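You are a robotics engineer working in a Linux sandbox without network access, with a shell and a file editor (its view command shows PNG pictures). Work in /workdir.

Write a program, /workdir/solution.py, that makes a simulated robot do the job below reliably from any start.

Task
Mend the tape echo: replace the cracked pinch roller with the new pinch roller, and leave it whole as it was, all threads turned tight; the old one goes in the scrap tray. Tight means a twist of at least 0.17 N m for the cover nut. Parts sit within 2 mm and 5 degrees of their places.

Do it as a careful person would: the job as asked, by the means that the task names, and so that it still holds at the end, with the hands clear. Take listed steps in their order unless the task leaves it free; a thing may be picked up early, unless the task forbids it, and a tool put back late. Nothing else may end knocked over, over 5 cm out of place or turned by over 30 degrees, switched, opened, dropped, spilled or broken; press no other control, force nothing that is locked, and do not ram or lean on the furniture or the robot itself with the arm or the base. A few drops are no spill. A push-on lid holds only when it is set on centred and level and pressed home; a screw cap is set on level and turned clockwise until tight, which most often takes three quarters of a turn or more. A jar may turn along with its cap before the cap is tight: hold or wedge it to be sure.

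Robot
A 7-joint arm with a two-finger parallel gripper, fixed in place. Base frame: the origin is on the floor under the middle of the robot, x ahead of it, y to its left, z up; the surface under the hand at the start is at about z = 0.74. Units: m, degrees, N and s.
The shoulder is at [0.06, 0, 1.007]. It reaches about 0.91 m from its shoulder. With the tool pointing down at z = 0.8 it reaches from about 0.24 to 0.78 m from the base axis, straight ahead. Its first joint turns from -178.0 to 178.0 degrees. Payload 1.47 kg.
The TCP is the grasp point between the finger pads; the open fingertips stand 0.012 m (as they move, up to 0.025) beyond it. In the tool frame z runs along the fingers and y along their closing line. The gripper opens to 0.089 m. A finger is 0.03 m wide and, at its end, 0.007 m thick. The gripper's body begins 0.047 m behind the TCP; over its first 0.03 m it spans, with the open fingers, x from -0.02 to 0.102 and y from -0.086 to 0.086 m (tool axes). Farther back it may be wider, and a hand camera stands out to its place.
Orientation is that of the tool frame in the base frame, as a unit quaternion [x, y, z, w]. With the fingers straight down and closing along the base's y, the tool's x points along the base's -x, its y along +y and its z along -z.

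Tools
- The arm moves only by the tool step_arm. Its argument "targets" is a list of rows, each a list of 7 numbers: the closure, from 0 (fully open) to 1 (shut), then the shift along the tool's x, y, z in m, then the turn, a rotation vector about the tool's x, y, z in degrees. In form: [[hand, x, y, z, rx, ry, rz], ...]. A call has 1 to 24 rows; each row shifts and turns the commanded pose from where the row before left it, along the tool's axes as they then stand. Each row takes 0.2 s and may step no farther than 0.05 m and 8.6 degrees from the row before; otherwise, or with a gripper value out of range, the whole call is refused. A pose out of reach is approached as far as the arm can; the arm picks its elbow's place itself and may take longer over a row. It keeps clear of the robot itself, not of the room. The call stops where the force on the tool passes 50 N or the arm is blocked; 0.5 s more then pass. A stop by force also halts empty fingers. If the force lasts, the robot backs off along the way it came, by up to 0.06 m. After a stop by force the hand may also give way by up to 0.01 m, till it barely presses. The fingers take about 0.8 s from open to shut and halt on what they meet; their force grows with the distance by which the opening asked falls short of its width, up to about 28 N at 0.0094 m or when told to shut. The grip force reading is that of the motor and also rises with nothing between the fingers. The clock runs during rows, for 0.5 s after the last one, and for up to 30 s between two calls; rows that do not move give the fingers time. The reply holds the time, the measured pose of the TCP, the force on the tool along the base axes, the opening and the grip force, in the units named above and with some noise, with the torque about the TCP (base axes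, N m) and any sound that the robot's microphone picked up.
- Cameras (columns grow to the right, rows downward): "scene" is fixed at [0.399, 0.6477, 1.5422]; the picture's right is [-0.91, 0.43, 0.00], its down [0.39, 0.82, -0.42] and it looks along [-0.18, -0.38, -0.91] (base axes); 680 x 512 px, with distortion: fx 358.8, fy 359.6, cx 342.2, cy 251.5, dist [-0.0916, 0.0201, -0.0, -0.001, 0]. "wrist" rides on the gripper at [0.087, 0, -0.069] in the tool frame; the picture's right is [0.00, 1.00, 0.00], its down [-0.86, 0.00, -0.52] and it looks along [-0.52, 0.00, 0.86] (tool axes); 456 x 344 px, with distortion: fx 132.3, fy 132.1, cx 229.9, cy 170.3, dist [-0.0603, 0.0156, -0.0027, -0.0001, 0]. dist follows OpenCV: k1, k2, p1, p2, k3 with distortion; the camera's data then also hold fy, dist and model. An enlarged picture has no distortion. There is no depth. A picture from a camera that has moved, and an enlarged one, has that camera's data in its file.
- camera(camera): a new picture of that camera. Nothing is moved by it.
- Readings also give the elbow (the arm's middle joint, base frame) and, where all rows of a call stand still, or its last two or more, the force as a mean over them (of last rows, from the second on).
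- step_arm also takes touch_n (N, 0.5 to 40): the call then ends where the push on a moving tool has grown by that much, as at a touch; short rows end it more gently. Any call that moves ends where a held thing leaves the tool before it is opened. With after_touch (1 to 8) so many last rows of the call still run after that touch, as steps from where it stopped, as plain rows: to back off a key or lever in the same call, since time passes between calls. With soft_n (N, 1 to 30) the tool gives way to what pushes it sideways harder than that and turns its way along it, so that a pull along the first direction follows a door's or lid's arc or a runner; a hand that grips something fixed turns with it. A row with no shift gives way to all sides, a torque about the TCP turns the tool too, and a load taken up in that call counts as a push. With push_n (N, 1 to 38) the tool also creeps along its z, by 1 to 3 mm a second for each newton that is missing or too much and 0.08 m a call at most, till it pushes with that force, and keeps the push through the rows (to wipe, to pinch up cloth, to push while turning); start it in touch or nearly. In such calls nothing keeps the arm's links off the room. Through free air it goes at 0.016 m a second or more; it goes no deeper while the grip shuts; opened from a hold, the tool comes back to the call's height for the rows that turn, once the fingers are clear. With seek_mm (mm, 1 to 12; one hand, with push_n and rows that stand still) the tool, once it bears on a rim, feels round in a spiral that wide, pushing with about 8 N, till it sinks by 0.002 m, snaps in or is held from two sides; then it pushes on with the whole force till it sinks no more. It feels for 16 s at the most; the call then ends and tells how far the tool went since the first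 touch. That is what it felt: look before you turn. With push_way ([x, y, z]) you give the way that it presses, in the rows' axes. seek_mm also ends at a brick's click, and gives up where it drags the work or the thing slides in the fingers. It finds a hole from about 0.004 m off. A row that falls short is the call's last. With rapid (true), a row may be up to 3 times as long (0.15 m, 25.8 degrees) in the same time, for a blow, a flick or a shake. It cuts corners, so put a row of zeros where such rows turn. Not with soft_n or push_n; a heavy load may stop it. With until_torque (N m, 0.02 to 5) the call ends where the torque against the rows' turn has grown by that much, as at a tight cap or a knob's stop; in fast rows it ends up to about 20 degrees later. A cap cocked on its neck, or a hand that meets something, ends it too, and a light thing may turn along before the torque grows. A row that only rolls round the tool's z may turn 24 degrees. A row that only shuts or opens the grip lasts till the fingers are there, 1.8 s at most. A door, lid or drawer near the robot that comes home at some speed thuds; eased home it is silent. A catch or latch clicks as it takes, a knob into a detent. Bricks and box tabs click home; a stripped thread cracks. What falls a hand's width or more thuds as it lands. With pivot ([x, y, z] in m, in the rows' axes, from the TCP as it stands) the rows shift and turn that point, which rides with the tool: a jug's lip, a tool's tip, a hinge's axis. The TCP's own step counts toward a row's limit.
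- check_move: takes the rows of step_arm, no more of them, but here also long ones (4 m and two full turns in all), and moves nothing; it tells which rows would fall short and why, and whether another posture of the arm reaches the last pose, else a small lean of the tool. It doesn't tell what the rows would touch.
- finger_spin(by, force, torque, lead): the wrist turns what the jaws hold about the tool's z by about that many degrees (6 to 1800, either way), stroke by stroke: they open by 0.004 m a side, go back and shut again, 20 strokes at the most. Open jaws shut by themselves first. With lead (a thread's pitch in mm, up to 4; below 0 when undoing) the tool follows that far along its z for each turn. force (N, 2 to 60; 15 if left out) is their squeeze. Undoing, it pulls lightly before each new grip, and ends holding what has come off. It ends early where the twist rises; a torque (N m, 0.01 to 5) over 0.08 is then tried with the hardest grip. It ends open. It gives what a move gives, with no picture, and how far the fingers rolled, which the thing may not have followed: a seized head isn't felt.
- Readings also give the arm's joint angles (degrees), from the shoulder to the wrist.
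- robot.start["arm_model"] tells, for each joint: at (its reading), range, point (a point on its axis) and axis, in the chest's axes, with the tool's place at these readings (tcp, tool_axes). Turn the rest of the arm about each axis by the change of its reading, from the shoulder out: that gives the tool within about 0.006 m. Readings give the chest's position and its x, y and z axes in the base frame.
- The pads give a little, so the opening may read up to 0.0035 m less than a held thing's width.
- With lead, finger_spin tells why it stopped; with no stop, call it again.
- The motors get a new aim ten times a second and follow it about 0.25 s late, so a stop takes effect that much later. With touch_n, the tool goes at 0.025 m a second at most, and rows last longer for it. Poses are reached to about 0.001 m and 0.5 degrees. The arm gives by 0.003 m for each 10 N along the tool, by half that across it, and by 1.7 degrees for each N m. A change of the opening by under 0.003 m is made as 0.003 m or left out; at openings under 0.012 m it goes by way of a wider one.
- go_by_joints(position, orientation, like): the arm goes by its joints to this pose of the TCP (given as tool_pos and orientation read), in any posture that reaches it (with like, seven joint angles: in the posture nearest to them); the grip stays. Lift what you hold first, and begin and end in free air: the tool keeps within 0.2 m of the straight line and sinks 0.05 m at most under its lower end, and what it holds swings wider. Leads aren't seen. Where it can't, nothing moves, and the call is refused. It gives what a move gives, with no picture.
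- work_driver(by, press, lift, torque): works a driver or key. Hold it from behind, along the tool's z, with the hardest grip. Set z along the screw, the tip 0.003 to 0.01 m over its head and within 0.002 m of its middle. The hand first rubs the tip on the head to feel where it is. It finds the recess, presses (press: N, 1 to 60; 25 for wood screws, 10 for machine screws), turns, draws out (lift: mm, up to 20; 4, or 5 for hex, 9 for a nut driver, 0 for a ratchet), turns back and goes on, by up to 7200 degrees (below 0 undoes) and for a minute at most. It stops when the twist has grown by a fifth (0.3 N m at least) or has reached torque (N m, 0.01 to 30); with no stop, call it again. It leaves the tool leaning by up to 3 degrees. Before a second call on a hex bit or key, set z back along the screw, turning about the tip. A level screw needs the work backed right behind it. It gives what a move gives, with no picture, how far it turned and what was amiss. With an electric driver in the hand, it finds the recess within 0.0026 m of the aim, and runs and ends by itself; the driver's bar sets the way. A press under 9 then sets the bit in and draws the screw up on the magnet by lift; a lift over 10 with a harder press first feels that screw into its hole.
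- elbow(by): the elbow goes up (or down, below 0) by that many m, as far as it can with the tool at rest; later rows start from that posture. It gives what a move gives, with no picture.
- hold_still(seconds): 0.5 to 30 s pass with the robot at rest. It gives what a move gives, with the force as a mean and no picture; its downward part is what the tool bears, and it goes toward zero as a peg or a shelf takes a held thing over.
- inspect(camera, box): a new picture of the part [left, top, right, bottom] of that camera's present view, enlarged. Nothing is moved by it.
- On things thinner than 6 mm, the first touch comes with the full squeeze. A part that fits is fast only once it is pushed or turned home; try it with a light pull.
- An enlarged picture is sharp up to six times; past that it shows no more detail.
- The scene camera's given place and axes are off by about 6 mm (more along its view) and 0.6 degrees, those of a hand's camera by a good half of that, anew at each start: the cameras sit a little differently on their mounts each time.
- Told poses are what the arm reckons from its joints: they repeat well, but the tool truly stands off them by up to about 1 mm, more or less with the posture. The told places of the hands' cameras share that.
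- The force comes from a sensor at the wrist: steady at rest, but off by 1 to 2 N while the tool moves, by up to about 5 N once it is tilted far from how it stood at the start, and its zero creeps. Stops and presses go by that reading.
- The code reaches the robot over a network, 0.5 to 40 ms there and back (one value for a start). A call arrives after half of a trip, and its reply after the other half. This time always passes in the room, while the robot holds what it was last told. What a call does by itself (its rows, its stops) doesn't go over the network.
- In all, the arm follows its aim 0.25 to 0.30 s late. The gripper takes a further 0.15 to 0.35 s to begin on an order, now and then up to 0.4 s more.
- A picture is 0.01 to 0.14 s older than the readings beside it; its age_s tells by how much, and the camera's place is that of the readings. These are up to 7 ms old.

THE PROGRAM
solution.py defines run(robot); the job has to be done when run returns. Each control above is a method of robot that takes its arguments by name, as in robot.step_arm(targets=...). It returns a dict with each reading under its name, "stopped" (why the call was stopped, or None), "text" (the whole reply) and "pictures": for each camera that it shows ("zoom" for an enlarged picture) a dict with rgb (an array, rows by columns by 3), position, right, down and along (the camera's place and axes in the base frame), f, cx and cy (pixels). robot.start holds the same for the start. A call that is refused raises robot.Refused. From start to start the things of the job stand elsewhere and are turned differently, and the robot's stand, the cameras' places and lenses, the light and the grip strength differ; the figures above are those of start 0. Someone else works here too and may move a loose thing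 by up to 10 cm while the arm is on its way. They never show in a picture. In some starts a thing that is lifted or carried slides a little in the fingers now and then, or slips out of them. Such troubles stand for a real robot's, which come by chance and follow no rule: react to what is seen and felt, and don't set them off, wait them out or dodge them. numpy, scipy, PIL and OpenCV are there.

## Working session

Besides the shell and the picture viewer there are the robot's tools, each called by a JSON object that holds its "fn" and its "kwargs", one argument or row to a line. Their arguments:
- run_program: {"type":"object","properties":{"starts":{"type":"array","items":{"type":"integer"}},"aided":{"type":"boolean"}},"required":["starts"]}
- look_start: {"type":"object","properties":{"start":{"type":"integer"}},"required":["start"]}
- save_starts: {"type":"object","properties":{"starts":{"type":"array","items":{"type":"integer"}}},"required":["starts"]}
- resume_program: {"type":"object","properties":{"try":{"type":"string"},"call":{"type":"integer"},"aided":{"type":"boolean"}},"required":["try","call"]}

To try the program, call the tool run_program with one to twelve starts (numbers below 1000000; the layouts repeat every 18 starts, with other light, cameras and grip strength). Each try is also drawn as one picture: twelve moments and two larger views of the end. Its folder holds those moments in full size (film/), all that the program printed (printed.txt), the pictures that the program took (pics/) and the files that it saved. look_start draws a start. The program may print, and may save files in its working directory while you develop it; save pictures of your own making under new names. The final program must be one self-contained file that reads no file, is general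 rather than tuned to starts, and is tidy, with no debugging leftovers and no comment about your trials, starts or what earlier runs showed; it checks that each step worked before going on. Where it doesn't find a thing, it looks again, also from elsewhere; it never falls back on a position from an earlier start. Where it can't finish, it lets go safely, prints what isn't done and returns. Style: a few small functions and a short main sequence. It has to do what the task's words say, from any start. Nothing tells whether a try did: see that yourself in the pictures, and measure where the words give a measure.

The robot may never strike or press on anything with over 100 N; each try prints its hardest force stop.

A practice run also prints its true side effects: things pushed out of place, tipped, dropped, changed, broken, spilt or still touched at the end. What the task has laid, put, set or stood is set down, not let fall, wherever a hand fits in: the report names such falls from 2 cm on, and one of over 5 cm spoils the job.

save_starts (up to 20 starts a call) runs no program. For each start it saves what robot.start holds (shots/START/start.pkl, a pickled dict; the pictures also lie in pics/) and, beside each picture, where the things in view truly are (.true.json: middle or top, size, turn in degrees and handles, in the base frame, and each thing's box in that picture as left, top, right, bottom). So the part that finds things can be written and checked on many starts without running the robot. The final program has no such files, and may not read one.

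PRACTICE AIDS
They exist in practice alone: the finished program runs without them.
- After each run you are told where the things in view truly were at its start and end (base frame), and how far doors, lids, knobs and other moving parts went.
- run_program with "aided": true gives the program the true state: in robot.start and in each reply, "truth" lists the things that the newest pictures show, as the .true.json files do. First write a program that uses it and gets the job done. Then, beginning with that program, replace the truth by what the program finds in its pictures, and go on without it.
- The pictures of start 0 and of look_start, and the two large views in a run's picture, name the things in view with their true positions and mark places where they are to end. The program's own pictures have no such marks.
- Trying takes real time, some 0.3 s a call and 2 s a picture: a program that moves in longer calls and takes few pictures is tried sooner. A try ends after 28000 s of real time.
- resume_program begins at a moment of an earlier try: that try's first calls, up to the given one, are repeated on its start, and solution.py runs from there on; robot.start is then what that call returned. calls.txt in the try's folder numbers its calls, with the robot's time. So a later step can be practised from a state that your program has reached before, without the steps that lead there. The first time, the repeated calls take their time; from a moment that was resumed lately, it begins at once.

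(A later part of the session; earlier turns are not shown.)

View /workdir/runs/050_start2002/map180.png

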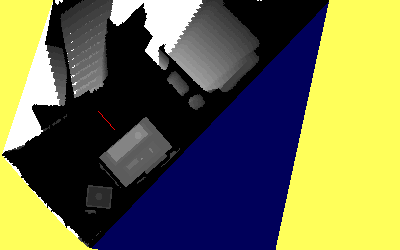

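```bash
cd /workdir && diff dev/main_v3.py dev/main.py; wc -l dev/main.py; cat dev/mk.sh; ls runs | tail -20
```

```text
196,198c196,198
< DECK = oblong(-0.118, 0.118, -0.038, 0.1123, 0.0655, 10)
< PLATE = oblong(-0.0811, 0.0811, -0.0234, 0.0252, 0.0688, 8)
< WINDOW = oblong(-0.099, 0.099, 0.0485, 0.105, 0.074, 6)
---
> DECK = oblong(-0.118, 0.118, -0.0387, 0.1113, 0.0655, 10)
> PLATE = oblong(-0.0811, 0.0811, -0.0242, 0.0244, 0.0688, 8)
> WINDOW = oblong(-0.099, 0.099, 0.0475, 0.104, 0.074, 6)
534c534,535
<             slab(-0.019, 0.019, opening / 2 + 0.042, -0.018), slab(-0.04, 0.04, 0.07, -0.047),
---
>             slab(-0.019, 0.019, opening / 2 + 0.042, -0.018),
>             np.vstack([slab(-0.04, 0.04, 0.07, -0.047), slab(-0.06, 0.06, 0.055, -0.078)]),
952c953,954
<     kept = best(0.002, [0], [0], [0.002, 0.001, 0.0003, 0.5, 1.5, 0.5])
---
>     lengthwise = 0.002 if part.round else 0.0001        # little is seen here of where the cover ends
>     kept = best(lengthwise, [0], [0], [lengthwise, 0.001, 0.0003, 0.5, 1.5, 0.5])
1398 dev/main.py
#!/bin/bash
cd /workdir; cat dev/main.py dev/trace.py "$@" > solution.py; python3 -c "import solution"
045_start1006
045_start1007
045_start1008
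046_start1008
047_start1008
048_start2000
048_start2001
048_start2002
048_start2003
048_start2004
048_start2005
048_start2006
048_start2007
048_start2008
048_start2009
048_start2010
048_start2011
049_start2002
049_start2005
050_start2002
```

```bash
cd /workdir && grep -n "^def \|^class \|^    def " dev/main.py
```

```text
41:class Setback(Exception):
47:def unit(v):
51:def wrap(angle):
55:def turn(rotvec):
59:def heading(v):
63:def azimuth(p):
67:def outward(yaw, p):
72:def slant(R):
76:def tool_axes(yaw, lean):
81:def at(xy, z):
85:def square(half, step):
90:def cell(p):
94:def depth(cells):
99:def hull(cells):
104:def widened(heights, margin):
108:def peaks(score, places, count, apart):
120:def arc(radius, z, count, spread=180):
125:def line(a, b, count):
130:def oblong(x0, x1, y0, y1, z, count, corner=0.004):
135:def drum(radius, near, far, *rings):
143:class Thing:
157:    def round(self):
160:    def rest(self, R):
165:    def placed(self, p, R, eye, shape=None):
232:def lying(tilts, step):
243:class View:
246:    def __init__(self, picture, mount):
252:    def remount(self, mount):
257:    def project(self, points):
261:    def shows(self, uv):
264:    def pixel(self, uv):
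268:    def sample(self, uv, image=None):
275:    def colour(self, points):
279:    def expanse(self, points):
294:    def strokes(self, points, directions):
299:    def shares(self, points):
306:    def contrast(self, points, directions, blur):
318:    def edges(self, points, directions, reach):
333:def refine(view, thing, start, slack, axes):
335:    def pose(x):
338:    def misfit(x):
352:def best_fit(fits):
356:def match(view, thing, tries, step, slack, axes=np.eye(3)):
366:def marked(view, mark, z):
372:    def mean(points, yaw):
388:class Arm:
391:    def __init__(self, robot):
400:    def p(self):
404:    def R(self):
408:    def yaw(self):
412:    def lean(self):
416:    def camera(self):
420:    def opening(self):
424:    def flipped(self):
428:    def call(self, name, **arguments):
437:    def girth(self, part):
441:    def held_pose(self):
444:    def unwind(self, z):
453:    def course(self, p, yaw, lean, step, sweep=8):
464:    def rows(self, course):
469:    def still(self, count):
472:    def follow(self, course, **feel):
483:    def move(self, p, yaw=None, lean=None, step=0.02, **feel):
486:    def lower(self, p, yaw, lean, step=0.006, within=0.002):
491:    def settle(self, p, yaw, lean):
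496:    def feel_down(self, z, step=0.002):
499:    def reaches(self, p, yaw, lean):
502:    def grip(self, opening):
506:    def enlarge(self, middle, zoom):
516:    def look(self, place=None, span=None):
526:def slab(x0, x1, half, z):
531:def hand_shape(opening):
541:class Bench:
544:    def __init__(self):
552:    def on_echo(self, point):
555:    def fitting_yaw(self, part):
559:    def seated(self, part):
564:    def lose(self, thing, place):
568:    def move_echo(self, pose):
576:    def relief(self, xy, but=None):
589:    def hidden(self, eye, places):
594:    def screened(self, eye, thing, place):
599:    def map_table(self, view):
608:    def tabletop(self):
611:    def heights(self, but=None):
625:    def free_spots(self, near):
637:    def failed(self, place):
641:    def doubt(self, thing, place):
651:    def has_tint(self, view, thing, pose):
660:def glide(arm, bench, p, yaw=None, lean=0):
681:def hover(arm, bench, place, height, yaw=None):
693:def vantages(arm, bench, thing, place):
700:def overlook(arm, bench, thing, place):
708:def sight(view, thing, guess, rise=0.0004, reach=None, trust=0.04):
725:def sight_round(view, thing, guess, rise, reach, trust):
727:    def best(attitudes, tip):
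745:def recognise(view, bench, thing, guess, rise=0.0004, trust=0.04):
755:def examine(arm, bench, thing, guess, within=0.03):
768:def suspects(arm, bench, thing):
783:def likeliest(bench, part, views, ground, attitudes):
800:def nearby(arm, bench, part):
808:def changes(arm, bench, thing):
825:def pin_down(arm, bench, thing, pose):
849:def likeliest_of(arm, bench, thing, guesses, standard):
865:def search(arm, bench, thing):
882:def survey(arm, bench):
890:def find(arm, bench, thing):
904:def find_echo(arm, bench):
920:def check_echo(arm, bench):
922:    def seen(span, reach):
939:def check_hold(arm):
946:    def best(reach, slides, tips, slack):
965:def gap_for(part):
969:def hindrances(bench, part):
971:    def hindrance(stance):
988:def best_stance(arm, bench, part, stances):
1003:def overhang(offset, lean):
1009:def grip_offset(height, lean=0, x=0.0):
1014:def hold_on(part, R, yaw, lean, offset):
1023:def along_cover(bench, pose):
1029:def well_held(hold):
1033:def settles_at(inclination):
1039:def landings(part, hold):
1050:def grips(bench, part):
1066:def loose_grips(part, middle, R, yaws):
1080:def let_go(hold, yaw, lean):
1086:def placings(bench, part, hold, places, yaws):
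1101:def reach_for(arm, bench, part):
1122:def take(arm, bench, part):
1141:def unscrew(arm):
1149:def set_down(arm, bench, places, yaws=range(0, 360, 15)):
1167:def park(arm, bench, on_perch):
1175:def fetch(arm, bench, part):
1186:def fit(arm, bench, part):
1211:def confirm_seated(arm, bench, part):
1220:def touch_top(arm, top, margin):
1232:def get_bearings(arm, bench):
1248:def calibrate(arm, bench):
1262:    def misfit(x, z):
1278:def lay_aside(arm, bench, part):
1290:def in_tray(pose, tray):
1294:def scrap(arm, bench, part):
1307:def put_back(arm, bench, part):
1312:def press_on(arm, bench, cap):
1329:def screw_on(arm, bench, nut):
1344:def stand_clear(arm, bench):
1352:def back_off(arm, bench):
1363:def persist(arm, bench, step, *things):
1391:def run(robot):
```

```bash
cd /workdir && sed -n 520,700p dev/main.py
```

```text
        v, size = self.sight @ ((place - self.p) @ self.R - self.eye), self.lens["rgb"].shape[1::-1]
        ray, f = v[:2] / max(v[2], 0.01), self.lens["f"]
        middle = (self.lens["cx"], self.lens["cy"]) + f * ray / (1 - self.lens["dist"][0] * min(ray @ ray, 1.5))
        return self.enlarge(middle / size, size[1] * v[2] / (f * span * np.sqrt(1 + ray @ ray)))


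def slab(x0, x1, half, z):
    x, y = np.meshgrid(np.linspace(x0, x1, int((x1 - x0) / 0.01) + 2), np.linspace(-half, half, int(half / 0.005) + 2))
    return at(np.stack([x.ravel(), y.ravel()], -1), z)


def hand_shape(opening):
    """Points on the fronts of the fingertips, fingers, knuckles, body, camera and wrist, in the tool's axes."""
    return [slab(-0.015, 0.015, opening / 2 + 0.008, FINGERTIP), slab(-0.016, 0.016, opening / 2 + 0.016, 0.0),
            slab(-0.019, 0.019, opening / 2 + 0.042, -0.018),
            np.vstack([slab(-0.04, 0.04, 0.07, -0.047), slab(-0.06, 0.06, 0.055, -0.078)]),
            slab(0.04, 0.11, 0.03, -0.047), np.vstack([slab(-0.07, 0.07, 0.07, z) for z in (-0.14, -0.2, -0.26)])]


# ---------------------------------------------------------------- the bench

class Bench:
    """What is known of the table and of the things on it."""

    def __init__(self):
        self.table, self.echo, self.grey = 0.74, None, None
        self.poses, self.missing = {}, {}       # things as last seen; where those not seen were last
        self.failures = []                      # stances that came to nothing
        self.searches = Counter()               # searches in vain, for each thing
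        self.before = None                      # stance and view of the last survey of the echo
        self.bound = np.full(PLAN.shape[:2], TALLEST)

    def on_echo(self, point):
        return Pose(self.echo.p + self.echo.R @ point, self.echo.R)

    def fitting_yaw(self, part):
        """The hand's yaw over the echo: closing across the cover, and along it beside the capstan."""
        return outward(heading(self.echo.R[:, 0 if part is COVER else 1]), self.echo.p)

    def seated(self, part):
        pose = self.poses.get(part)
        off = pose and np.abs(pose.p - self.on_echo(part.seat).p)
        return pose and np.hypot(*off[:2]) < 0.003 and off[2] < 0.005 + part.proud and slant(pose.R) < 8

    def lose(self, thing, place):
        self.poses.pop(thing, None)
        self.missing[thing] = place

    def move_echo(self, pose):
        """Note the echo's pose; what lies on it has gone along."""
        spin = pose.R @ self.echo.R.T
        for thing, (p, R) in self.poses.items():
            if p[2] > self.table + 0.06:
                self.poses[thing] = Pose(pose.p + spin @ (p - self.echo.p), spin @ R)
        self.echo = pose

    def relief(self, xy, but=None):
        """Height of the table, echo, tray or cover at each place."""
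        blocks = [(self.poses[TRAY], block) for block in TRAY_BLOCKS if TRAY in self.poses]
        blocks += [(self.echo, block) for block in ECHO_BLOCKS]
        if COVER in self.poses and but is not COVER:
            blocks.append((self.poses[COVER], (*COVER_BLOCK, COVER.height / 2)))
        z = np.full(xy.shape[:-1], self.table)
        for (p, R), (x0, x1, y0, y1, top) in blocks:
            x, y = np.moveaxis((xy[..., :2] - p[:2]) @ R[:2, :2], -1, 0)
            inside = (x > x0) & (x < x1) & (y > y0) & (y < y1)
            z[inside] = (p[2] + top + x * R[2, 0] + y * R[2, 1])[inside]
        return z

    def hidden(self, eye, places):
        """Whether the echo, tray or cover stands between an eye and each place."""
        sight_lines = places + np.arange(0.01, 0.12, 0.004)[:, None, None] * unit(eye - places)
        return (self.relief(sight_lines) > sight_lines[..., 2]).any(0)

    def screened(self, eye, thing, place):
        """How much of a small loose part at a place is hidden from an eye, from 0 to 1."""
        loose = thing.round and np.linalg.norm(place - self.on_echo(thing.seat).p) > 0.008
        return loose * self.hidden(eye, place + arc(thing.width / 2, 0, 12)[:, :3]).mean()

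    def map_table(self, view):
        """Nothing stands so high at a place that it would hide bare table that the view shows."""
        round_echo = np.vstack([oblong(-0.12 - d, 0.12 + d, -0.05 - d, 0.11 + d, 0, 25) for d in (0.02, 0.035, 0.05)])
        bare = view.expanse(ECHO.placed(*self.echo, None, round_echo)[0])
        for height in np.arange(0, TALLEST, 0.01):
            uv = view.project(at(PLAN, self.table + height))
            clear = view.shows(uv) & bare[view.pixel(uv)]
            self.bound[clear] = np.minimum(self.bound[clear], height)

    def tabletop(self):
        return hull((self.bound == 0) | (self.relief(PLAN) > self.table))

    def heights(self, but=None):
        """How high things stand, or may stand, at each cell of the plan."""
        z, top = np.maximum(self.relief(PLAN, but), self.relief(PLAN, COVER)), self.tabletop()
        known = self.relief(PLAN) > self.table
        for part, (p, _) in self.poses.items():
            spot = np.linalg.norm(PLAN - p[:2], axis=-1) < 0.014
            known |= spot
            if part.round and part is not but:
                z[spot] = np.maximum(z[spot], p[2] + 0.012)
        reach = hull(top | (np.linalg.norm(PLAN, axis=-1) < 0.1))
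        from_aisle = np.where(reach, depth(depth(reach & ~top) < 0.01), 1)      # lines of sight miss the table there
        bound = np.minimum(self.bound, np.select([from_aisle < 0.03, from_aisle < 0.08], [0, 0.03], TALLEST))
        return np.where(depth(~known) < 0.016, z, self.table + bound)

    def free_spots(self, near):
        """Places on the table with room all round, far from the edge and within easy reach; the best first."""
        inside = depth(self.tabletop())
        room = np.minimum(depth(self.heights() == self.table), inside)
        strain = np.maximum(np.abs(np.linalg.norm(PLAN - SHOULDER[:2], axis=-1) - 0.47) - 0.1, 0)
        score = (np.minimum(room, 0.08) + 0.3 * np.minimum(inside, 0.12)
                 - 0.15 * np.linalg.norm(PLAN - near[:2], axis=-1) - 0.5 * strain)
        places, score = at(PLAN, self.table)[room > 0.035], score[room > 0.035]
        if not len(places):
            raise Setback("no free spot is seen on the table")
        return places[peaks(score, places, 4, 0.08)]

    def failed(self, place):
        """The stances that have come to nothing at a place."""
        return [tried for tried in self.failures if np.linalg.norm(tried.middle - place) < 0.02]

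    def doubt(self, thing, place):
        """What speaks against a thing being at a place: failed grips, the echo, other parts, knobs, clutter."""
        level = self.relief(place) - self.table
        doubt = 0.1 * len(self.failed(place)) + 0.5 * (place[2] - self.table < level - 0.04)
        if thing.round:
            doubt += 0.3 * any(np.linalg.norm(place - p) < 0.012 for other, (p, _) in self.poses.items() if other.round)
            doubt += 0.3 * np.isclose(level, ECHO_BLOCKS[0][4])
            doubt += 0.15 * (thing in self.missing and level == 0 and self.bound[cell(place)] > 0.015)
        return doubt

    def has_tint(self, view, thing, pose):
        """Whether a fair share of a thing at this pose has its colour; the rest may glare or mirror."""
        patch = arc(0.4 * thing.width, 0, 24) if thing.round else thing.top * [0.7, 0.7, 1, 1, 1, 1]
        tint = view.colour(thing.placed(*pose, view.eye, patch)[0])[:, :2] - self.grey
        return (np.clip(tint, *TINTS[thing.tint]) == tint).all(1).mean() > 0.35


# ---------------------------------------------------------------- getting about

def glide(arm, bench, p, yaw=None, lean=0):
    """Go to a pose, or to as near above it as is clear. A load is kept low, so that it cannot fall far."""
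    shape = hand_shape(arm.opening)
    if arm.load:
        half = (COVER_BLOCK[1] if arm.load is COVER else arm.load.width / 2, arm.load.width / 2)
        underside = slab(-half[0], half[0], half[1], -arm.load.height / 2)
        shape.append(arm.hold.offset + underside @ tool_axes(0, arm.hold.tilt))
    heights = bench.heights() if bench.echo else bench.table + bench.bound
    ground = widened(np.maximum(heights, bench.table + TRAY_BLOCKS[0][4]), CLEARANCE) + CLEARANCE
    course = [Pose(arm.p, arm.R)] + arm.course(at(p, arm.p[2]), yaw, lean, 0.015 if arm.load else 0.03)
    z = np.array([arm.p[2] + (ground[cell(points)] - points[:, 2]).max()
                  for points in (here + np.vstack(shape) @ R.T for here, R in course)])
    z = z.clip(0 if arm.load else min(arm.p[2], p[2]))
    end = max(z[-1], p[2])
    z[0], z[-1] = max(z[0], arm.p[2]), end
    z = (z - 0.02 * np.abs(np.arange(len(z))[:, None] - np.arange(len(z)))).max(1)
    legs = [np.arange(arm.p[2] + 0.02, z[0] + 0.018, 0.02).clip(max=z[0]), *z[1:-1, None],
            np.arange(z[-1], end - 0.018, -0.02).clip(min=end)]
    arm.follow([Pose(at(here, height), R) for (here, R), heights in zip(course, legs) for height in heights])


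def hover(arm, bench, place, height, yaw=None):
    """Stand over a place, or as near as the arm reaches and leaning to see it."""
    way, z = place[:2] - SHOULDER[:2], bench.table + height
    far, limit = np.linalg.norm(way), np.sqrt(WRIST_REACH ** 2 - (z + WRIST - SHOULDER[2]) ** 2)
    stance = (at(SHOULDER[:2] + unit(way) * np.clip(far, 0.3, limit), z),
              azimuth(place) if yaw is None else yaw, np.clip(150 * (far - limit - 0.03), 0, 25))
    glide(arm, bench, *stance)
    if arm.flipped and not arm.load:
        arm.unwind(bench.table + LOOKOUT)
        glide(arm, bench, *stance)


def vantages(arm, bench, thing, place):
    """The swings of a hand that hovers over a place, each with how much of a thing there it cannot see."""
    over = at(place, bench.table + OVERLOOK)
    return {swing: bench.screened(over + tool_axes(azimuth(place) + swing, 0) @ arm.eye, thing, place)
            for swing in range(-130, 131, 10)}


def overlook(arm, bench, thing, place):
```

```bash
cd /workdir && sed -n 936,1398p dev/main.py
```

```text
    return pose


def check_hold(arm):
    """See how the part sits in the fingers; returns whether it was made out, and lies flat against them."""
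    part, (offset, tilt, facing) = arm.load, arm.hold
    if facing:
        return False
    view = arm.look(arm.p + arm.R @ offset, min(part.span, 0.16))

    def best(reach, slides, tips, slack):
        places = offset + square(reach, 0.001)
        places = places[np.abs(places[:, 1]) < 0.0025]
        tries = [(arm.p + (places + slide * UP) @ arm.R.T, arm.R @ tool_axes(0, tilt + tip).T)
                 for slide in slides for tip in tips]
        return match(view, part, tries, 0.001, np.array(slack), arm.R)

    lengthwise = 0.002 if part.round else 0.0001        # little is seen here of where the cover ends
    kept = best(lengthwise, [0], [0], [lengthwise, 0.001, 0.0003, 0.5, 1.5, 0.5])
    slid = best(0.008, [0, 0.004, 0.008], [0, -8, 8, -16, 16, -28, 28, -40, 40], [0.004, 0.001, 0.002, 0.5, 5, 0.5])
    pose, quality = slid if slid[1] > kept[1] + 0.1 else kept
    if quality > 0.35:
        x, _, z = pose.R[:, 2] @ arm.R
        arm.hold = Hold((pose.p - arm.p) @ arm.R, np.degrees(np.arctan2(x, -z)))
    return quality > 0.35 and arm.opening < part.width + 0.003


# ---------------------------------------------------------------- handling

def gap_for(part):
    return part.width + (0.016 if part.round else 0.026)


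def hindrances(bench, part):
    """A function that tells how much a stance about a part is hemmed in, twisted, out of reach or tried in vain."""
    def hindrance(stance):
        R, twist = tool_axes(stance.yaw, stance.lean), abs(wrap(stance.yaw - azimuth(stance.middle)))
        p = stance.middle - R @ stance.offset
        if twist > 152 or np.linalg.norm(p - WRIST * R[:, 2] - SHOULDER) > WRIST_REACH + 0.02:
            return 1000
        pieces = [(points[:, 2] + 0.002, cell(points)) for points in (p + piece @ R.T for piece in shape)]
        crowding = sum(cost * (z < ground[cells]).any() for z, cells in pieces for ground, cost in grounds)
        unlike = [np.linalg.norm([wrap(tried.yaw - stance.yaw) / 45, (tried.lean - stance.lean) / 45,
                                  (tried.offset - stance.offset)[0] / part.width * 2.5])
                  for tried in bench.failed(stance.middle)]
        return crowding + twist / 100 + 36 * np.exp(-np.array(unlike)).sum()

    heights, shape = bench.heights(part), hand_shape(gap_for(part))
    grounds = [(widened(heights, margin), cost) for margin, cost in CROWDING]
    return hindrance


def best_stance(arm, bench, part, stances):
    """Of the stances, each with its merit, the least hindered that the arm reaches; noted as being tried."""
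    hindrance, beyond = hindrances(bench, part), []
    for stance, _ in sorted(stances, key=lambda entry: hindrance(entry[0]) - entry[1]):
        middle, yaw, lean, offset = stance
        if hindrance(stance) > 999 or any(other.middle[0] == middle[0] and other.lean == lean
                                          and abs(wrap(other.yaw - yaw)) < 25 for other in beyond):
            continue
        if all(arm.reaches(middle - tool_axes(yaw, lean) @ offset + rise * UP, yaw, lean) for rise in (0, 0.06)):
            bench.failures.append(stance)
            return stance
        beyond.append(stance)
    raise Setback(f"the hand cannot get there with the {part.name}")


def overhang(offset, lean):
    """How far the fingertips reach below the middle of a part between them."""
    s, c = np.sin(np.radians(lean)), np.cos(np.radians(lean))
    return (FINGERTIP - offset[2]) * c + HALF_FINGER * abs(s) + offset[0] * s


def grip_offset(height, lean=0, x=0.0):
    """Where between the fingers to take a part whose middle is so high, keeping their tips off its support."""
    return np.array([x, 0, max(0.02, (overhang((x, 0, 0), lean) + 0.0018 - height) / np.cos(np.radians(lean)))])


def hold_on(part, R, yaw, lean, offset):
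    """How a part with these axes is held if taken at this yaw and lean."""
    x, y, z = R[:, 2] @ tool_axes(yaw, lean)
    tilt = np.degrees(np.arctan2(x, -z))
    if part.round and abs(y) > 0.7:
        return Hold(offset, 90, np.sign(y))
    return Hold(offset, wrap(2 * (tilt - np.mean(LEANS))) / 2 + np.mean(LEANS) if part.top is part.under else tilt)


def along_cover(bench, pose):
    """The yaw along the cover that keeps it the same way round as on the echo."""
    usual = bench.fitting_yaw(COVER)
    return usual + wrap(2 * (heading(pose.R[:, 0]) - usual)) / 2


def well_held(hold):
    return abs(hold.tilt) < 9 and abs(hold.offset[0]) < 0.008 and hold.offset[2] < FINGERTIP + 0.002


def settles_at(inclination):
    """How a round part comes to lie if let go at this angle from upright: 0, 90 or 180, or None if in doubt."""
    inclination = abs(wrap(inclination))
    return 0 if inclination < 36 else 90 if 70 < inclination < 110 else 180 if inclination > 144 else None


def landings(part, hold):
    """Leans at which to set a held part down, the height of its middle then, and the merit: upright is best."""
    for lean in [np.clip(hold.tilt, *LEANS), *(range(LEANS[0], LEANS[1] + 1, 12) if part.round else ())]:
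        inclination = abs(wrap(lean - hold.tilt))
        lie, rest = settles_at(inclination), part.rest(turn([0, inclination, 0]))
        if lie is not None:
            height = max(rest, overhang(hold.offset, lean))
            cost = abs(inclination - lie) / 2 + lie / 2.5 * (part is not OLD_ROLLER) + 700 * (height - rest)
            yield lean, height, -cost


def grips(bench, part):
    """The ways to take a part, with their merits."""
    middle, R = bench.poses[part]
    if part is COVER:           # beside its middle if the stud is in the way there
        aside = (0,) if bench.seated(part) else (0, -0.03, 0.03)
        yaw = along_cover(bench, bench.poses[part])
        return [(Stance(middle, yaw, 0, grip_offset(part.height / 2, 0, x)), -600 * abs(x)) for x in aside]
    if bench.seated(part):
        return [(Stance(middle, bench.fitting_yaw(part), 0, grip_offset(part.height / 2)), 0)]
    if abs(slant(R) - 90) > 70:
        return loose_grips(part, middle, R, bench.fitting_yaw(part) + np.arange(0, 360, 10))
    sides = range(0, 360, 90 if abs(slant(R) - 90) < 35 else 180)       # by its faces too, if it stands on edge
    return [(stance, merit - abs(skew) / 3) for skew in (0, -12, 12)
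            for stance, merit in loose_grips(part, middle, R, heading(R[:, 2]) + skew + np.array(sides))]


def loose_grips(part, middle, R, yaws):
    """The ways to take a loose round part; one that lies wrong is best taken so that it can be tipped."""
    stances = []
    for lean, x, shallow in product(range(LEANS[0], LEANS[1], 15), ASIDE, (False, True)):
        offset = grip_offset(part.rest(R), lean, x)
        if offset[2] > SHALLOW + 0.0002:
            continue
        for yaw in yaws:
            hold = hold_on(part, R, yaw, lean, at(offset, SHALLOW) if shallow else offset)
            cost = 14 * (not well_held(hold)) + 5 * abs(hold.facing) + 4 * shallow + abs(lean) / 6 + 600 * abs(x)
            stances.append((Stance(middle, yaw, lean, hold.offset), max(way[2] for way in landings(part, hold)) - cost))
    return stances


def let_go(hold, yaw, lean):
    """The axes with which a part comes to lie if let go at this yaw and lean."""
    inclination = wrap(hold.tilt - lean)
    return turn((yaw - 90 * hold.facing) * UP) @ turn([0, np.sign(inclination) * (settles_at(inclination) or 0), 0])


def placings(bench, part, hold, places, yaws):
    """The ways to set a part down, with their merits; one left on its edge needs room to be tipped further."""
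    hindrance, stances = hindrances(bench, part), []
    tipping = sorted(loose_grips(part, None, ON_EDGE[0], (0, 180)), key=lambda grip: grip[1]) if part.round else []
    tipping = {(grip.yaw, grip.lean): (grip, worth) for grip, worth in tipping}.values()
    for (lean, height, merit), (rank, place), yaw in product(landings(part, hold), enumerate(places), yaws):
        lie = let_go(hold, yaw, lean)
        if part is not OLD_ROLLER and abs(slant(lie) - 90) < 1:
            middle, way = place + part.rest(lie) * UP, heading(lie[:, 2])
            merit += 30 + max(worth - hindrance(grip._replace(middle=middle, yaw=way + grip.yaw))
                              for grip, worth in tipping)
        stances.append((Stance(place + height * UP, yaw, lean, hold.offset), merit - 3 * rank))
    return stances


def reach_for(arm, bench, part):
    """Find a part and bring the open fingers round it, looking once more from close by."""
    if part not in bench.poses:
        find(arm, bench, part)
    survey(arm, bench)
    pose = find(arm, bench, part)
    _, yaw, lean, offset = best_stance(arm, bench, part, grips(bench, part))
    near = pose.p - tool_axes(yaw, lean) @ (offset + (0, 0, 0.04))
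    arm.grip(gap_for(part))
    glide(arm, bench, near, yaw, lean)
    arm.lower(near, yaw, lean)
    seen = pose if bench.screened(arm.camera, part, pose.p) > SCREENED else examine(arm, bench, part, pose, 0.008)
    if not seen or part.round and abs(seen.R[:, 2] @ pose.R[:, 2]) < 0.8:
        raise Setback(f"the {part.name} does not lie as it did")
    yaw = yaw if part.round else along_cover(bench, seen)
    R = tool_axes(yaw, lean)
    arm.lower(seen.p - R @ (offset + (0, 0, 0.014)), yaw, lean)
    arm.lower(seen.p - R @ offset, yaw, lean, 0.003, 0.006)
    arm.hold = hold_on(part, seen.R, yaw, lean, (seen.p - arm.p) @ R * (1, 0, 1))


def take(arm, bench, part):
    """Take a part from wherever it lies, unscrewing or easing it off if it is in its seat."""
    reach_for(arm, bench, part)
    seated = bench.seated(part)
    if seated and part is NUT:
        unscrew(arm)
    else:
        arm.grip(0)
    if not -0.004 < arm.opening - arm.girth(part) < (0.004 if part.round else 0.018):
        raise Setback(f"the fingers missed the {part.name}")
    bench.failures.clear()
    arm.load = part
    if seated and part is CAP:
        arm.move(arm.p + 0.023 * UP, step=0.001, soft_n=2)
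    else:
        arm.move(arm.p + 0.012 * UP, step=0.001 if seated else 0.003)
    del bench.poses[part]


def unscrew(arm):
    for _ in range(7):
        if "come off" in arm.call("finger_spin", by=-1800, lead=-1.0, torque=0.6):
            arm.closure = 1.0
            return
    raise Setback("the cover nut does not come off")


def set_down(arm, bench, places, yaws=range(0, 360, 15)):
    """Set the held part on what lies at one of some places, feeling for the touch."""
    part = arm.load
    middle, yaw, lean, offset = best_stance(arm, bench, part, placings(bench, part, arm.hold, places, yaws))
    R = tool_axes(yaw, lean)
    glide(arm, bench, middle - R @ offset, yaw, lean)
    check_hold(arm)
    p = middle - R @ arm.hold.offset
    arm.lower(p + 0.018 * UP, yaw, lean)
    if not arm.feel_down(p[2] - 0.008):
        raise Setback(f"nothing is there to bear the {part.name}")
    bench.failures.clear()
    lie = let_go(arm.hold, yaw, lean)
    bench.poses[part] = Pose(at(arm.held_pose().p, bench.relief(middle, part) + part.rest(lie)), lie)
    arm.grip(gap_for(part))
    arm.move(arm.p + 0.03 * UP, step=0.01)


def park(arm, bench, on_perch):
    """Set the held part down on its perch on the echo, or on a free spot of the table."""
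    if arm.load is COVER:
        set_down(arm, bench, [bench.on_echo(COVER.perch).p], [bench.fitting_yaw(COVER)])
    else:
        set_down(arm, bench, [bench.on_echo(arm.load.perch).p] if on_perch else bench.free_spots(arm.p))


def fetch(arm, bench, part):
    """End with the part upright and well within the fingers, setting it down and taking it anew as needed."""
    for _ in range(7):
        if not arm.load:
            take(arm, bench, part)
        if check_hold(arm) and well_held(arm.hold):
            return
        park(arm, bench, False)
    raise Setback(f"the {part.name} does not come to sit well in the fingers")


def fit(arm, bench, part):
    """Fetch a part, line it up over its seat and feel it down into it."""
    if arm.load:                # after a setback the echo is surveyed anew, with the hand empty
        park(arm, bench, False)
    fetch(arm, bench, part)
    glide(arm, bench, at(bench.on_echo(part.seat).p, bench.table + 0.145), bench.fitting_yaw(part))
    if part is not COVER:
        check_echo(arm, bench)
    seat, yaw = bench.on_echo(part.seat).p + part.proud * UP, bench.fitting_yaw(part)
    if not (check_hold(arm) and well_held(arm.hold)):
        raise Setback(f"the {part.name} has slid in the fingers")
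    lean = arm.hold.tilt if abs(arm.hold.tilt) > 1.5 else 0
    p = seat - tool_axes(yaw, lean) @ arm.hold.offset
    arm.settle(at(p, arm.p[2]), yaw, lean)
    arm.lower(p + 0.026 * UP, yaw, lean)
    arm.settle(p + 0.025 * UP, yaw, lean)
    arm.feel_down(p[2] - 0.004)
    if arm.p[2] > p[2] + 0.0025:
        arm.call("step_arm", targets=arm.still(4), push_n=6, seek_mm=3)
        arm.feel_down(p[2] - 0.004)
    if arm.p[2] > p[2] + 0.0025:
        raise Setback(f"the {part.name} does not go into its place")
    bench.poses[part], arm.load = Pose(seat, bench.echo.R), None


def confirm_seated(arm, bench, part):
    """Let go of a part, rise and see that it sits where it belongs."""
    arm.grip(gap_for(part))
    arm.move(arm.p + 0.02 * UP, step=0.005)
    arm.move(at(arm.p, bench.table + OVERLOOK))
    if not (examine(arm, bench, part, bench.on_echo(part.seat)) and bench.seated(part)):
        raise Setback(f"the {part.name} is not seen in its place")


def touch_top(arm, top, margin):
    """Height of a top near this point, felt with the shut fingers, which stay on it."""
    arm.move(at(arm.p, top[2] + SHUT_TIP + margin + 0.008), step=0.01)
    arm.grip(0)
    arm.lower(top + (SHUT_TIP + margin) * UP, None, 0)
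    if not arm.feel_down(top[2] + SHUT_TIP - margin, 0.001):
        raise Setback("the fingers met nothing where a part should be")
    return arm.p[2] - SHUT_TIP


# ---------------------------------------------------------------- the steps

def get_bearings(arm, bench):
    """Find the echo and see from three sides what stands round it."""
    arm.grip(FULL_OPENING)
    arm.unwind(bench.table + LOOKOUT)
    bench.echo = find_echo(arm, bench)
    for x in (0.2, -0.2, 0):
        hover(arm, bench, bench.on_echo((x, 0.04, 0)).p, LOOKOUT)
        bench.map_table(arm.look())
    view = arm.look(bench.on_echo(COVER.perch).p, 0.3)
    margins = np.vstack([line((x, -0.02, 0.0655), (x, 0.1, 0.0655), 20) for x in (-0.108, 0.108)])
    pose, quality = sight(view, ECHO, bench.echo, 0.01)
    if quality < LIKENESS:
        raise Setback("the tape echo is no longer seen where it stood")
    bench.grey = np.median(view.colour(ECHO.placed(*pose, None, margins)[0]), 0)[:2]


def calibrate(arm, bench):
    """Find the error of the wrist camera's mount and the table's height, by looking at the nut and touching it."""
    bench.poses = {COVER: bench.on_echo(COVER.seat)}
    nut, way = bench.on_echo(NUT.seat), azimuth(bench.echo.p)
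    views, pixels = [], []
    for above, aside, swing in ((0.095, 0, 0), (0, 0, -80), (0, 0.05, 0), (0, 0, 80), (0, 0, 0)):
        hover(arm, bench, nut.p + turn(way * UP) @ (-aside, aside, 0), OVERLOOK + above, way + swing)
        views.append(arm.look(nut.p, NUT.span))
        pose, quality = sight(views[-1], NUT, nut, 0.01, 0.018)
        if quality < LIKENESS:
            get_bearings(arm, bench)
            raise Setback("the cover nut is not seen on the cover")
        pixels.append(views[-1].project(pose.p))

    def misfit(x, z):
        errors = [view.remount(x[:6]).project(at(x[6:], z)) - pixel for view, pixel in zip(views, pixels)]
        return np.concatenate(errors + [x[:3] / 0.004, x[3:6] / 0.25])

    first = least_squares(misfit, [*arm.mount, *nut.p[:2]], x_scale="jac", args=(nut.p[2],))
    z = touch_top(arm, at(first.x[6:], nut.p[2] + NUT.height / 2), 0.012) - NUT.height / 2
    best = least_squares(misfit, first.x, x_scale="jac", args=(z,))
    if np.abs(best.fun).max() > 6:
        raise Setback("the views of the cover nut do not agree")
    arm.mount, bench.table = best.x[:6], z - NUT.seat[2]
    bench.echo = Pose(at(best.x[6:], bench.table), bench.echo.R)
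    bench.poses = {part: bench.on_echo(part.seat) for part in (NUT, COVER, CAP, OLD_ROLLER)}
    arm.move(arm.p + 0.03 * UP, step=0.01)
    arm.grip(FULL_OPENING)


def lay_aside(arm, bench, part):
    """Take a part off and see it lie on its perch; a small one that has come to lie on the table may stay there."""
    if not arm.load:
        if part.round and not bench.seated(part) and find(arm, bench, part).p[2] < bench.table + 0.03:
            return
        take(arm, bench, part)
    check_hold(arm)
    park(arm, bench, abs(arm.hold.tilt) < 12)
    if not examine(arm, bench, part, bench.poses[part], 0.008):
        raise Setback(f"the {part.name} is not seen where it was set")


def in_tray(pose, tray):
    return (np.abs((pose.p - tray.p) @ tray.R) < (0.042, 0.035, 0.02)).all()


def scrap(arm, bench, part):
    """See a part lie in the scrap tray, setting it down there if it does not."""
    tray = find(arm, bench, TRAY)
    if not arm.load:
        if not bench.seated(part) and in_tray(find(arm, bench, part), tray):
            return
        take(arm, bench, part)
    check_hold(arm)
    set_down(arm, bench, [at(tray.p, bench.table + TRAY_BLOCKS[1][4])])
    if not in_tray(find(arm, bench, part), find(arm, bench, TRAY)):
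        raise Setback(f"the {part.name} is not seen in the tray")


def put_back(arm, bench, part):
    fit(arm, bench, part)
    confirm_seated(arm, bench, part)


def press_on(arm, bench, cap):
    """Set the cap on the spindle and press, harder each time, until it snaps home."""
    arm.sounds = ""
    fit(arm, bench, cap)
    top = at(arm.held_pose().p, bench.table + cap.seat[2] + cap.height / 2)
    arm.grip(gap_for(cap))
    touch_top(arm, top + cap.proud * UP, 0.006)
    for force in (14, 20, 26, 32, 38):
        if "snap" not in arm.sounds:
            arm.call("step_arm", targets=arm.still(8), push_n=force, soft_n=2)
    arm.call("step_arm", targets=arm.still(10), push_n=1, soft_n=1)
    if "snap" not in arm.sounds and touch_top(arm, top, 0.004) > top[2] + 0.0008:
        raise Setback("the roller cap does not snap home")
    arm.move(arm.p + 0.01 * UP, step=0.003)
    confirm_seated(arm, bench, cap)


def screw_on(arm, bench, nut):
    """Set the nut on the stud, turn it tight and feel that it stands as low as it did."""
    fit(arm, bench, nut)
    tight = 0
    for _ in range(9):
        if tight < 2:
            tight = tight + 1 if "twist" in arm.call("finger_spin", by=1080, lead=1.0, torque=TWIST) else 0
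    arm.grip(gap_for(nut))
    bench.poses[nut] = bench.on_echo(nut.seat)
    top = bench.poses[nut].p + nut.height / 2 * UP
    if tight < 2 or touch_top(arm, top + 0.003 * UP, 0.007) > top[2] + 0.0012:
        raise Setback("the cover nut does not come tight on the cover")
    arm.move(arm.p + 0.02 * UP, step=0.005)


def stand_clear(arm, bench):
    """Set down what is still held and lift the open hand clear of the work."""
    if arm.load:
        park(arm, bench, False)
    arm.move(at(arm.p, max(arm.p[2], bench.table + OVERLOOK + 0.05)))
    arm.grip(FULL_OPENING)


def back_off(arm, bench):
    """After a setback: note where a lost part fell, loosen empty fingers and draw back."""
    if arm.lost:
        bench.lose(arm.lost, arm.held_pose().p)
        arm.lost = None
    if not arm.load and arm.opening > 0.005:
        arm.grip(min(arm.opening + 0.008, FULL_OPENING))
    if arm.p[2] < bench.table + OVERLOOK:
        arm.move(arm.p + 0.03 * UP, step=0.006)


def persist(arm, bench, step, *things):
    """Do a step, beginning it anew after each setback; returns whether it got done."""
    for attempt in range(8):
        try:
            if attempt:
                back_off(arm, bench)
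            step(arm, bench, *things)
            return True
        except (Setback, arm.robot.Refused) as setback:
            print("Setback:", setback)
    return False


STEPS = [("find the tape echo", get_bearings),
         ("calibrate the camera", calibrate),
         ("find the scrap tray", find, TRAY),
         ("find the new roller", find, NEW_ROLLER),
         ("unscrew the cover nut", lay_aside, NUT),
         ("lift the head cover off", lay_aside, COVER),
         ("pull the roller cap off", lay_aside, CAP),
         ("put the cracked roller in the scrap tray", scrap, OLD_ROLLER),
         ("fit the new roller", put_back, NEW_ROLLER),
         ("press the roller cap on", press_on, CAP),
         ("put the head cover back", put_back, COVER),
         ("screw the cover nut tight", screw_on, NUT),
         ("see that the cracked roller still lies in the tray", scrap, OLD_ROLLER)]


def run(robot):
    arm, bench = Arm(robot), Bench()
    done = 0
    while done < len(STEPS) and persist(arm, bench, *STEPS[done][1:]):
        done += 1
    persist(arm, bench, stand_clear)
    left = [step[0] for step in STEPS[done:]]
    print("Not done: " + "; ".join(left) if left else "The tape echo is mended.")
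```

```bash
cd /workdir && cat dev/st.py; python3 dev/st.py 050_start2002 172 | head -60
```

```text
import sys,pickle,numpy as np; sys.path.insert(0,'/workdir/dev')
from main import *
def load(run,n):
    n,mount,table,echo,grey,poses,bound,missing,eye,sight=pickle.load(open('/workdir/runs/%s/state%03d.pkl'%(run,n),'rb'))
    TH={t.name:t for t in (TRAY,COVER,NUT,CAP,OLD_ROLLER,NEW_ROLLER)}
    b=Bench(); b.table,b.echo,b.grey,b.bound=table,Pose(*echo),grey,bound/100.; b.poses={TH[k]:Pose(*v) for k,v in poses.items()}; return b
def gap(b,part,s):
    H=b.heights(part); R=tool_axes(s.yaw,s.lean); p=s.middle-R@s.offset
    return [int(sum(cost*((q[:,2]<widened(H,m)[cell(q)]-.002).any()) for m,cost in CROWDING)) for q in (p+piece@R.T for piece in hand_shape(gap_for(part)))]
if __name__=='__main__':
    b=load(sys.argv[1],int(sys.argv[2])); part=NEW_ROLLER; h=hindrances(b,part); best={}
    for s,m in grips(b,part):
        k=(s.lean,round(s.offset[0],4)); c=h(s)-m
        if k not in best or c<best[k][0]: best[k]=(c,s,m)
    for k,(c,s,m) in sorted(best.items(),key=lambda e:e[1][0])[:14]: print(k,'cost %.0f merit %.0f rel %.0f'%(c,m,wrap(azimuth(s.middle)-s.yaw)),gap(b,part,s))
    print(sorted(set(best)))
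(0, np.float64(0.0)) cost 68 merit -0 rel 11 [1, 1, 1, 65, 0, 0]
(0, np.float64(-0.0058)) cost 70 merit -3 rel 11 [0, 0, 1, 65, 0, 0]
(0, np.float64(-0.0029)) cost 70 merit -2 rel 1 [1, 1, 1, 65, 0, 0]
(0, np.float64(0.0029)) cost 70 merit -2 rel 11 [1, 1, 1, 65, 0, 0]
(0, np.float64(0.0058)) cost 72 merit -3 rel 11 [1, 1, 1, 65, 0, 0]
(0, np.float64(-0.0086)) cost 84 merit -19 rel 11 [0, 0, 0, 65, 0, 0]
(15, np.float64(-0.0029)) cost 85 merit -18 rel 11 [0, 1, 1, 65, 0, 0]
(0, np.float64(-0.0115)) cost 86 merit -21 rel 11 [0, 0, 0, 65, 0, 0]
(15, np.float64(0.0)) cost 87 merit -16 rel 11 [1, 1, 3, 65, 0, 0]
(15, np.float64(-0.0058)) cost 87 merit -20 rel 11 [0, 1, 1, 65, 0, 0]
(15, np.float64(-0.0086)) cost 89 merit -22 rel 11 [0, 1, 1, 65, 0, 0]
(0, np.float64(0.0086)) cost 89 merit -19 rel 11 [1, 1, 3, 65, 0, 0]
(15, np.float64(-0.0115)) cost 90 merit -23 rel 11 [0, 0, 1, 65, 0, 0]
(0, np.float64(0.0115)) cost 93 merit -21 rel 11 [1, 3, 3, 65, 0, 0]
[(-30, np.float64(0.0086)), (-30, np.float64(0.0115)), (-15, np.float64(0.0)), (-15, np.float64(0.0029)), (-15, np.float64(0.0058)), (-15, np.float64(0.0086)), (-15, np.float64(0.0115)), (0, np.float64(-0.0115)), (0, np.float64(-0.0086)), (0, np.float64(-0.0058)), (0, np.float64(-0.0029)), (0, np.float64(0.0)), (0, np.float64(0.0029)), (0, np.float64(0.0058)), (0, np.float64(0.0086)), (0, np.float64(0.0115)), (15, np.float64(-0.0115)), (15, np.float64(-0.0086)), (15, np.float64(-0.0058)), (15, np.float64(-0.0029)), (15, np.float64(0.0)), (30, np.float64(-0.0115)), (30, np.float64(-0.0086)), (45, np.float64(-0.0115))]
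```

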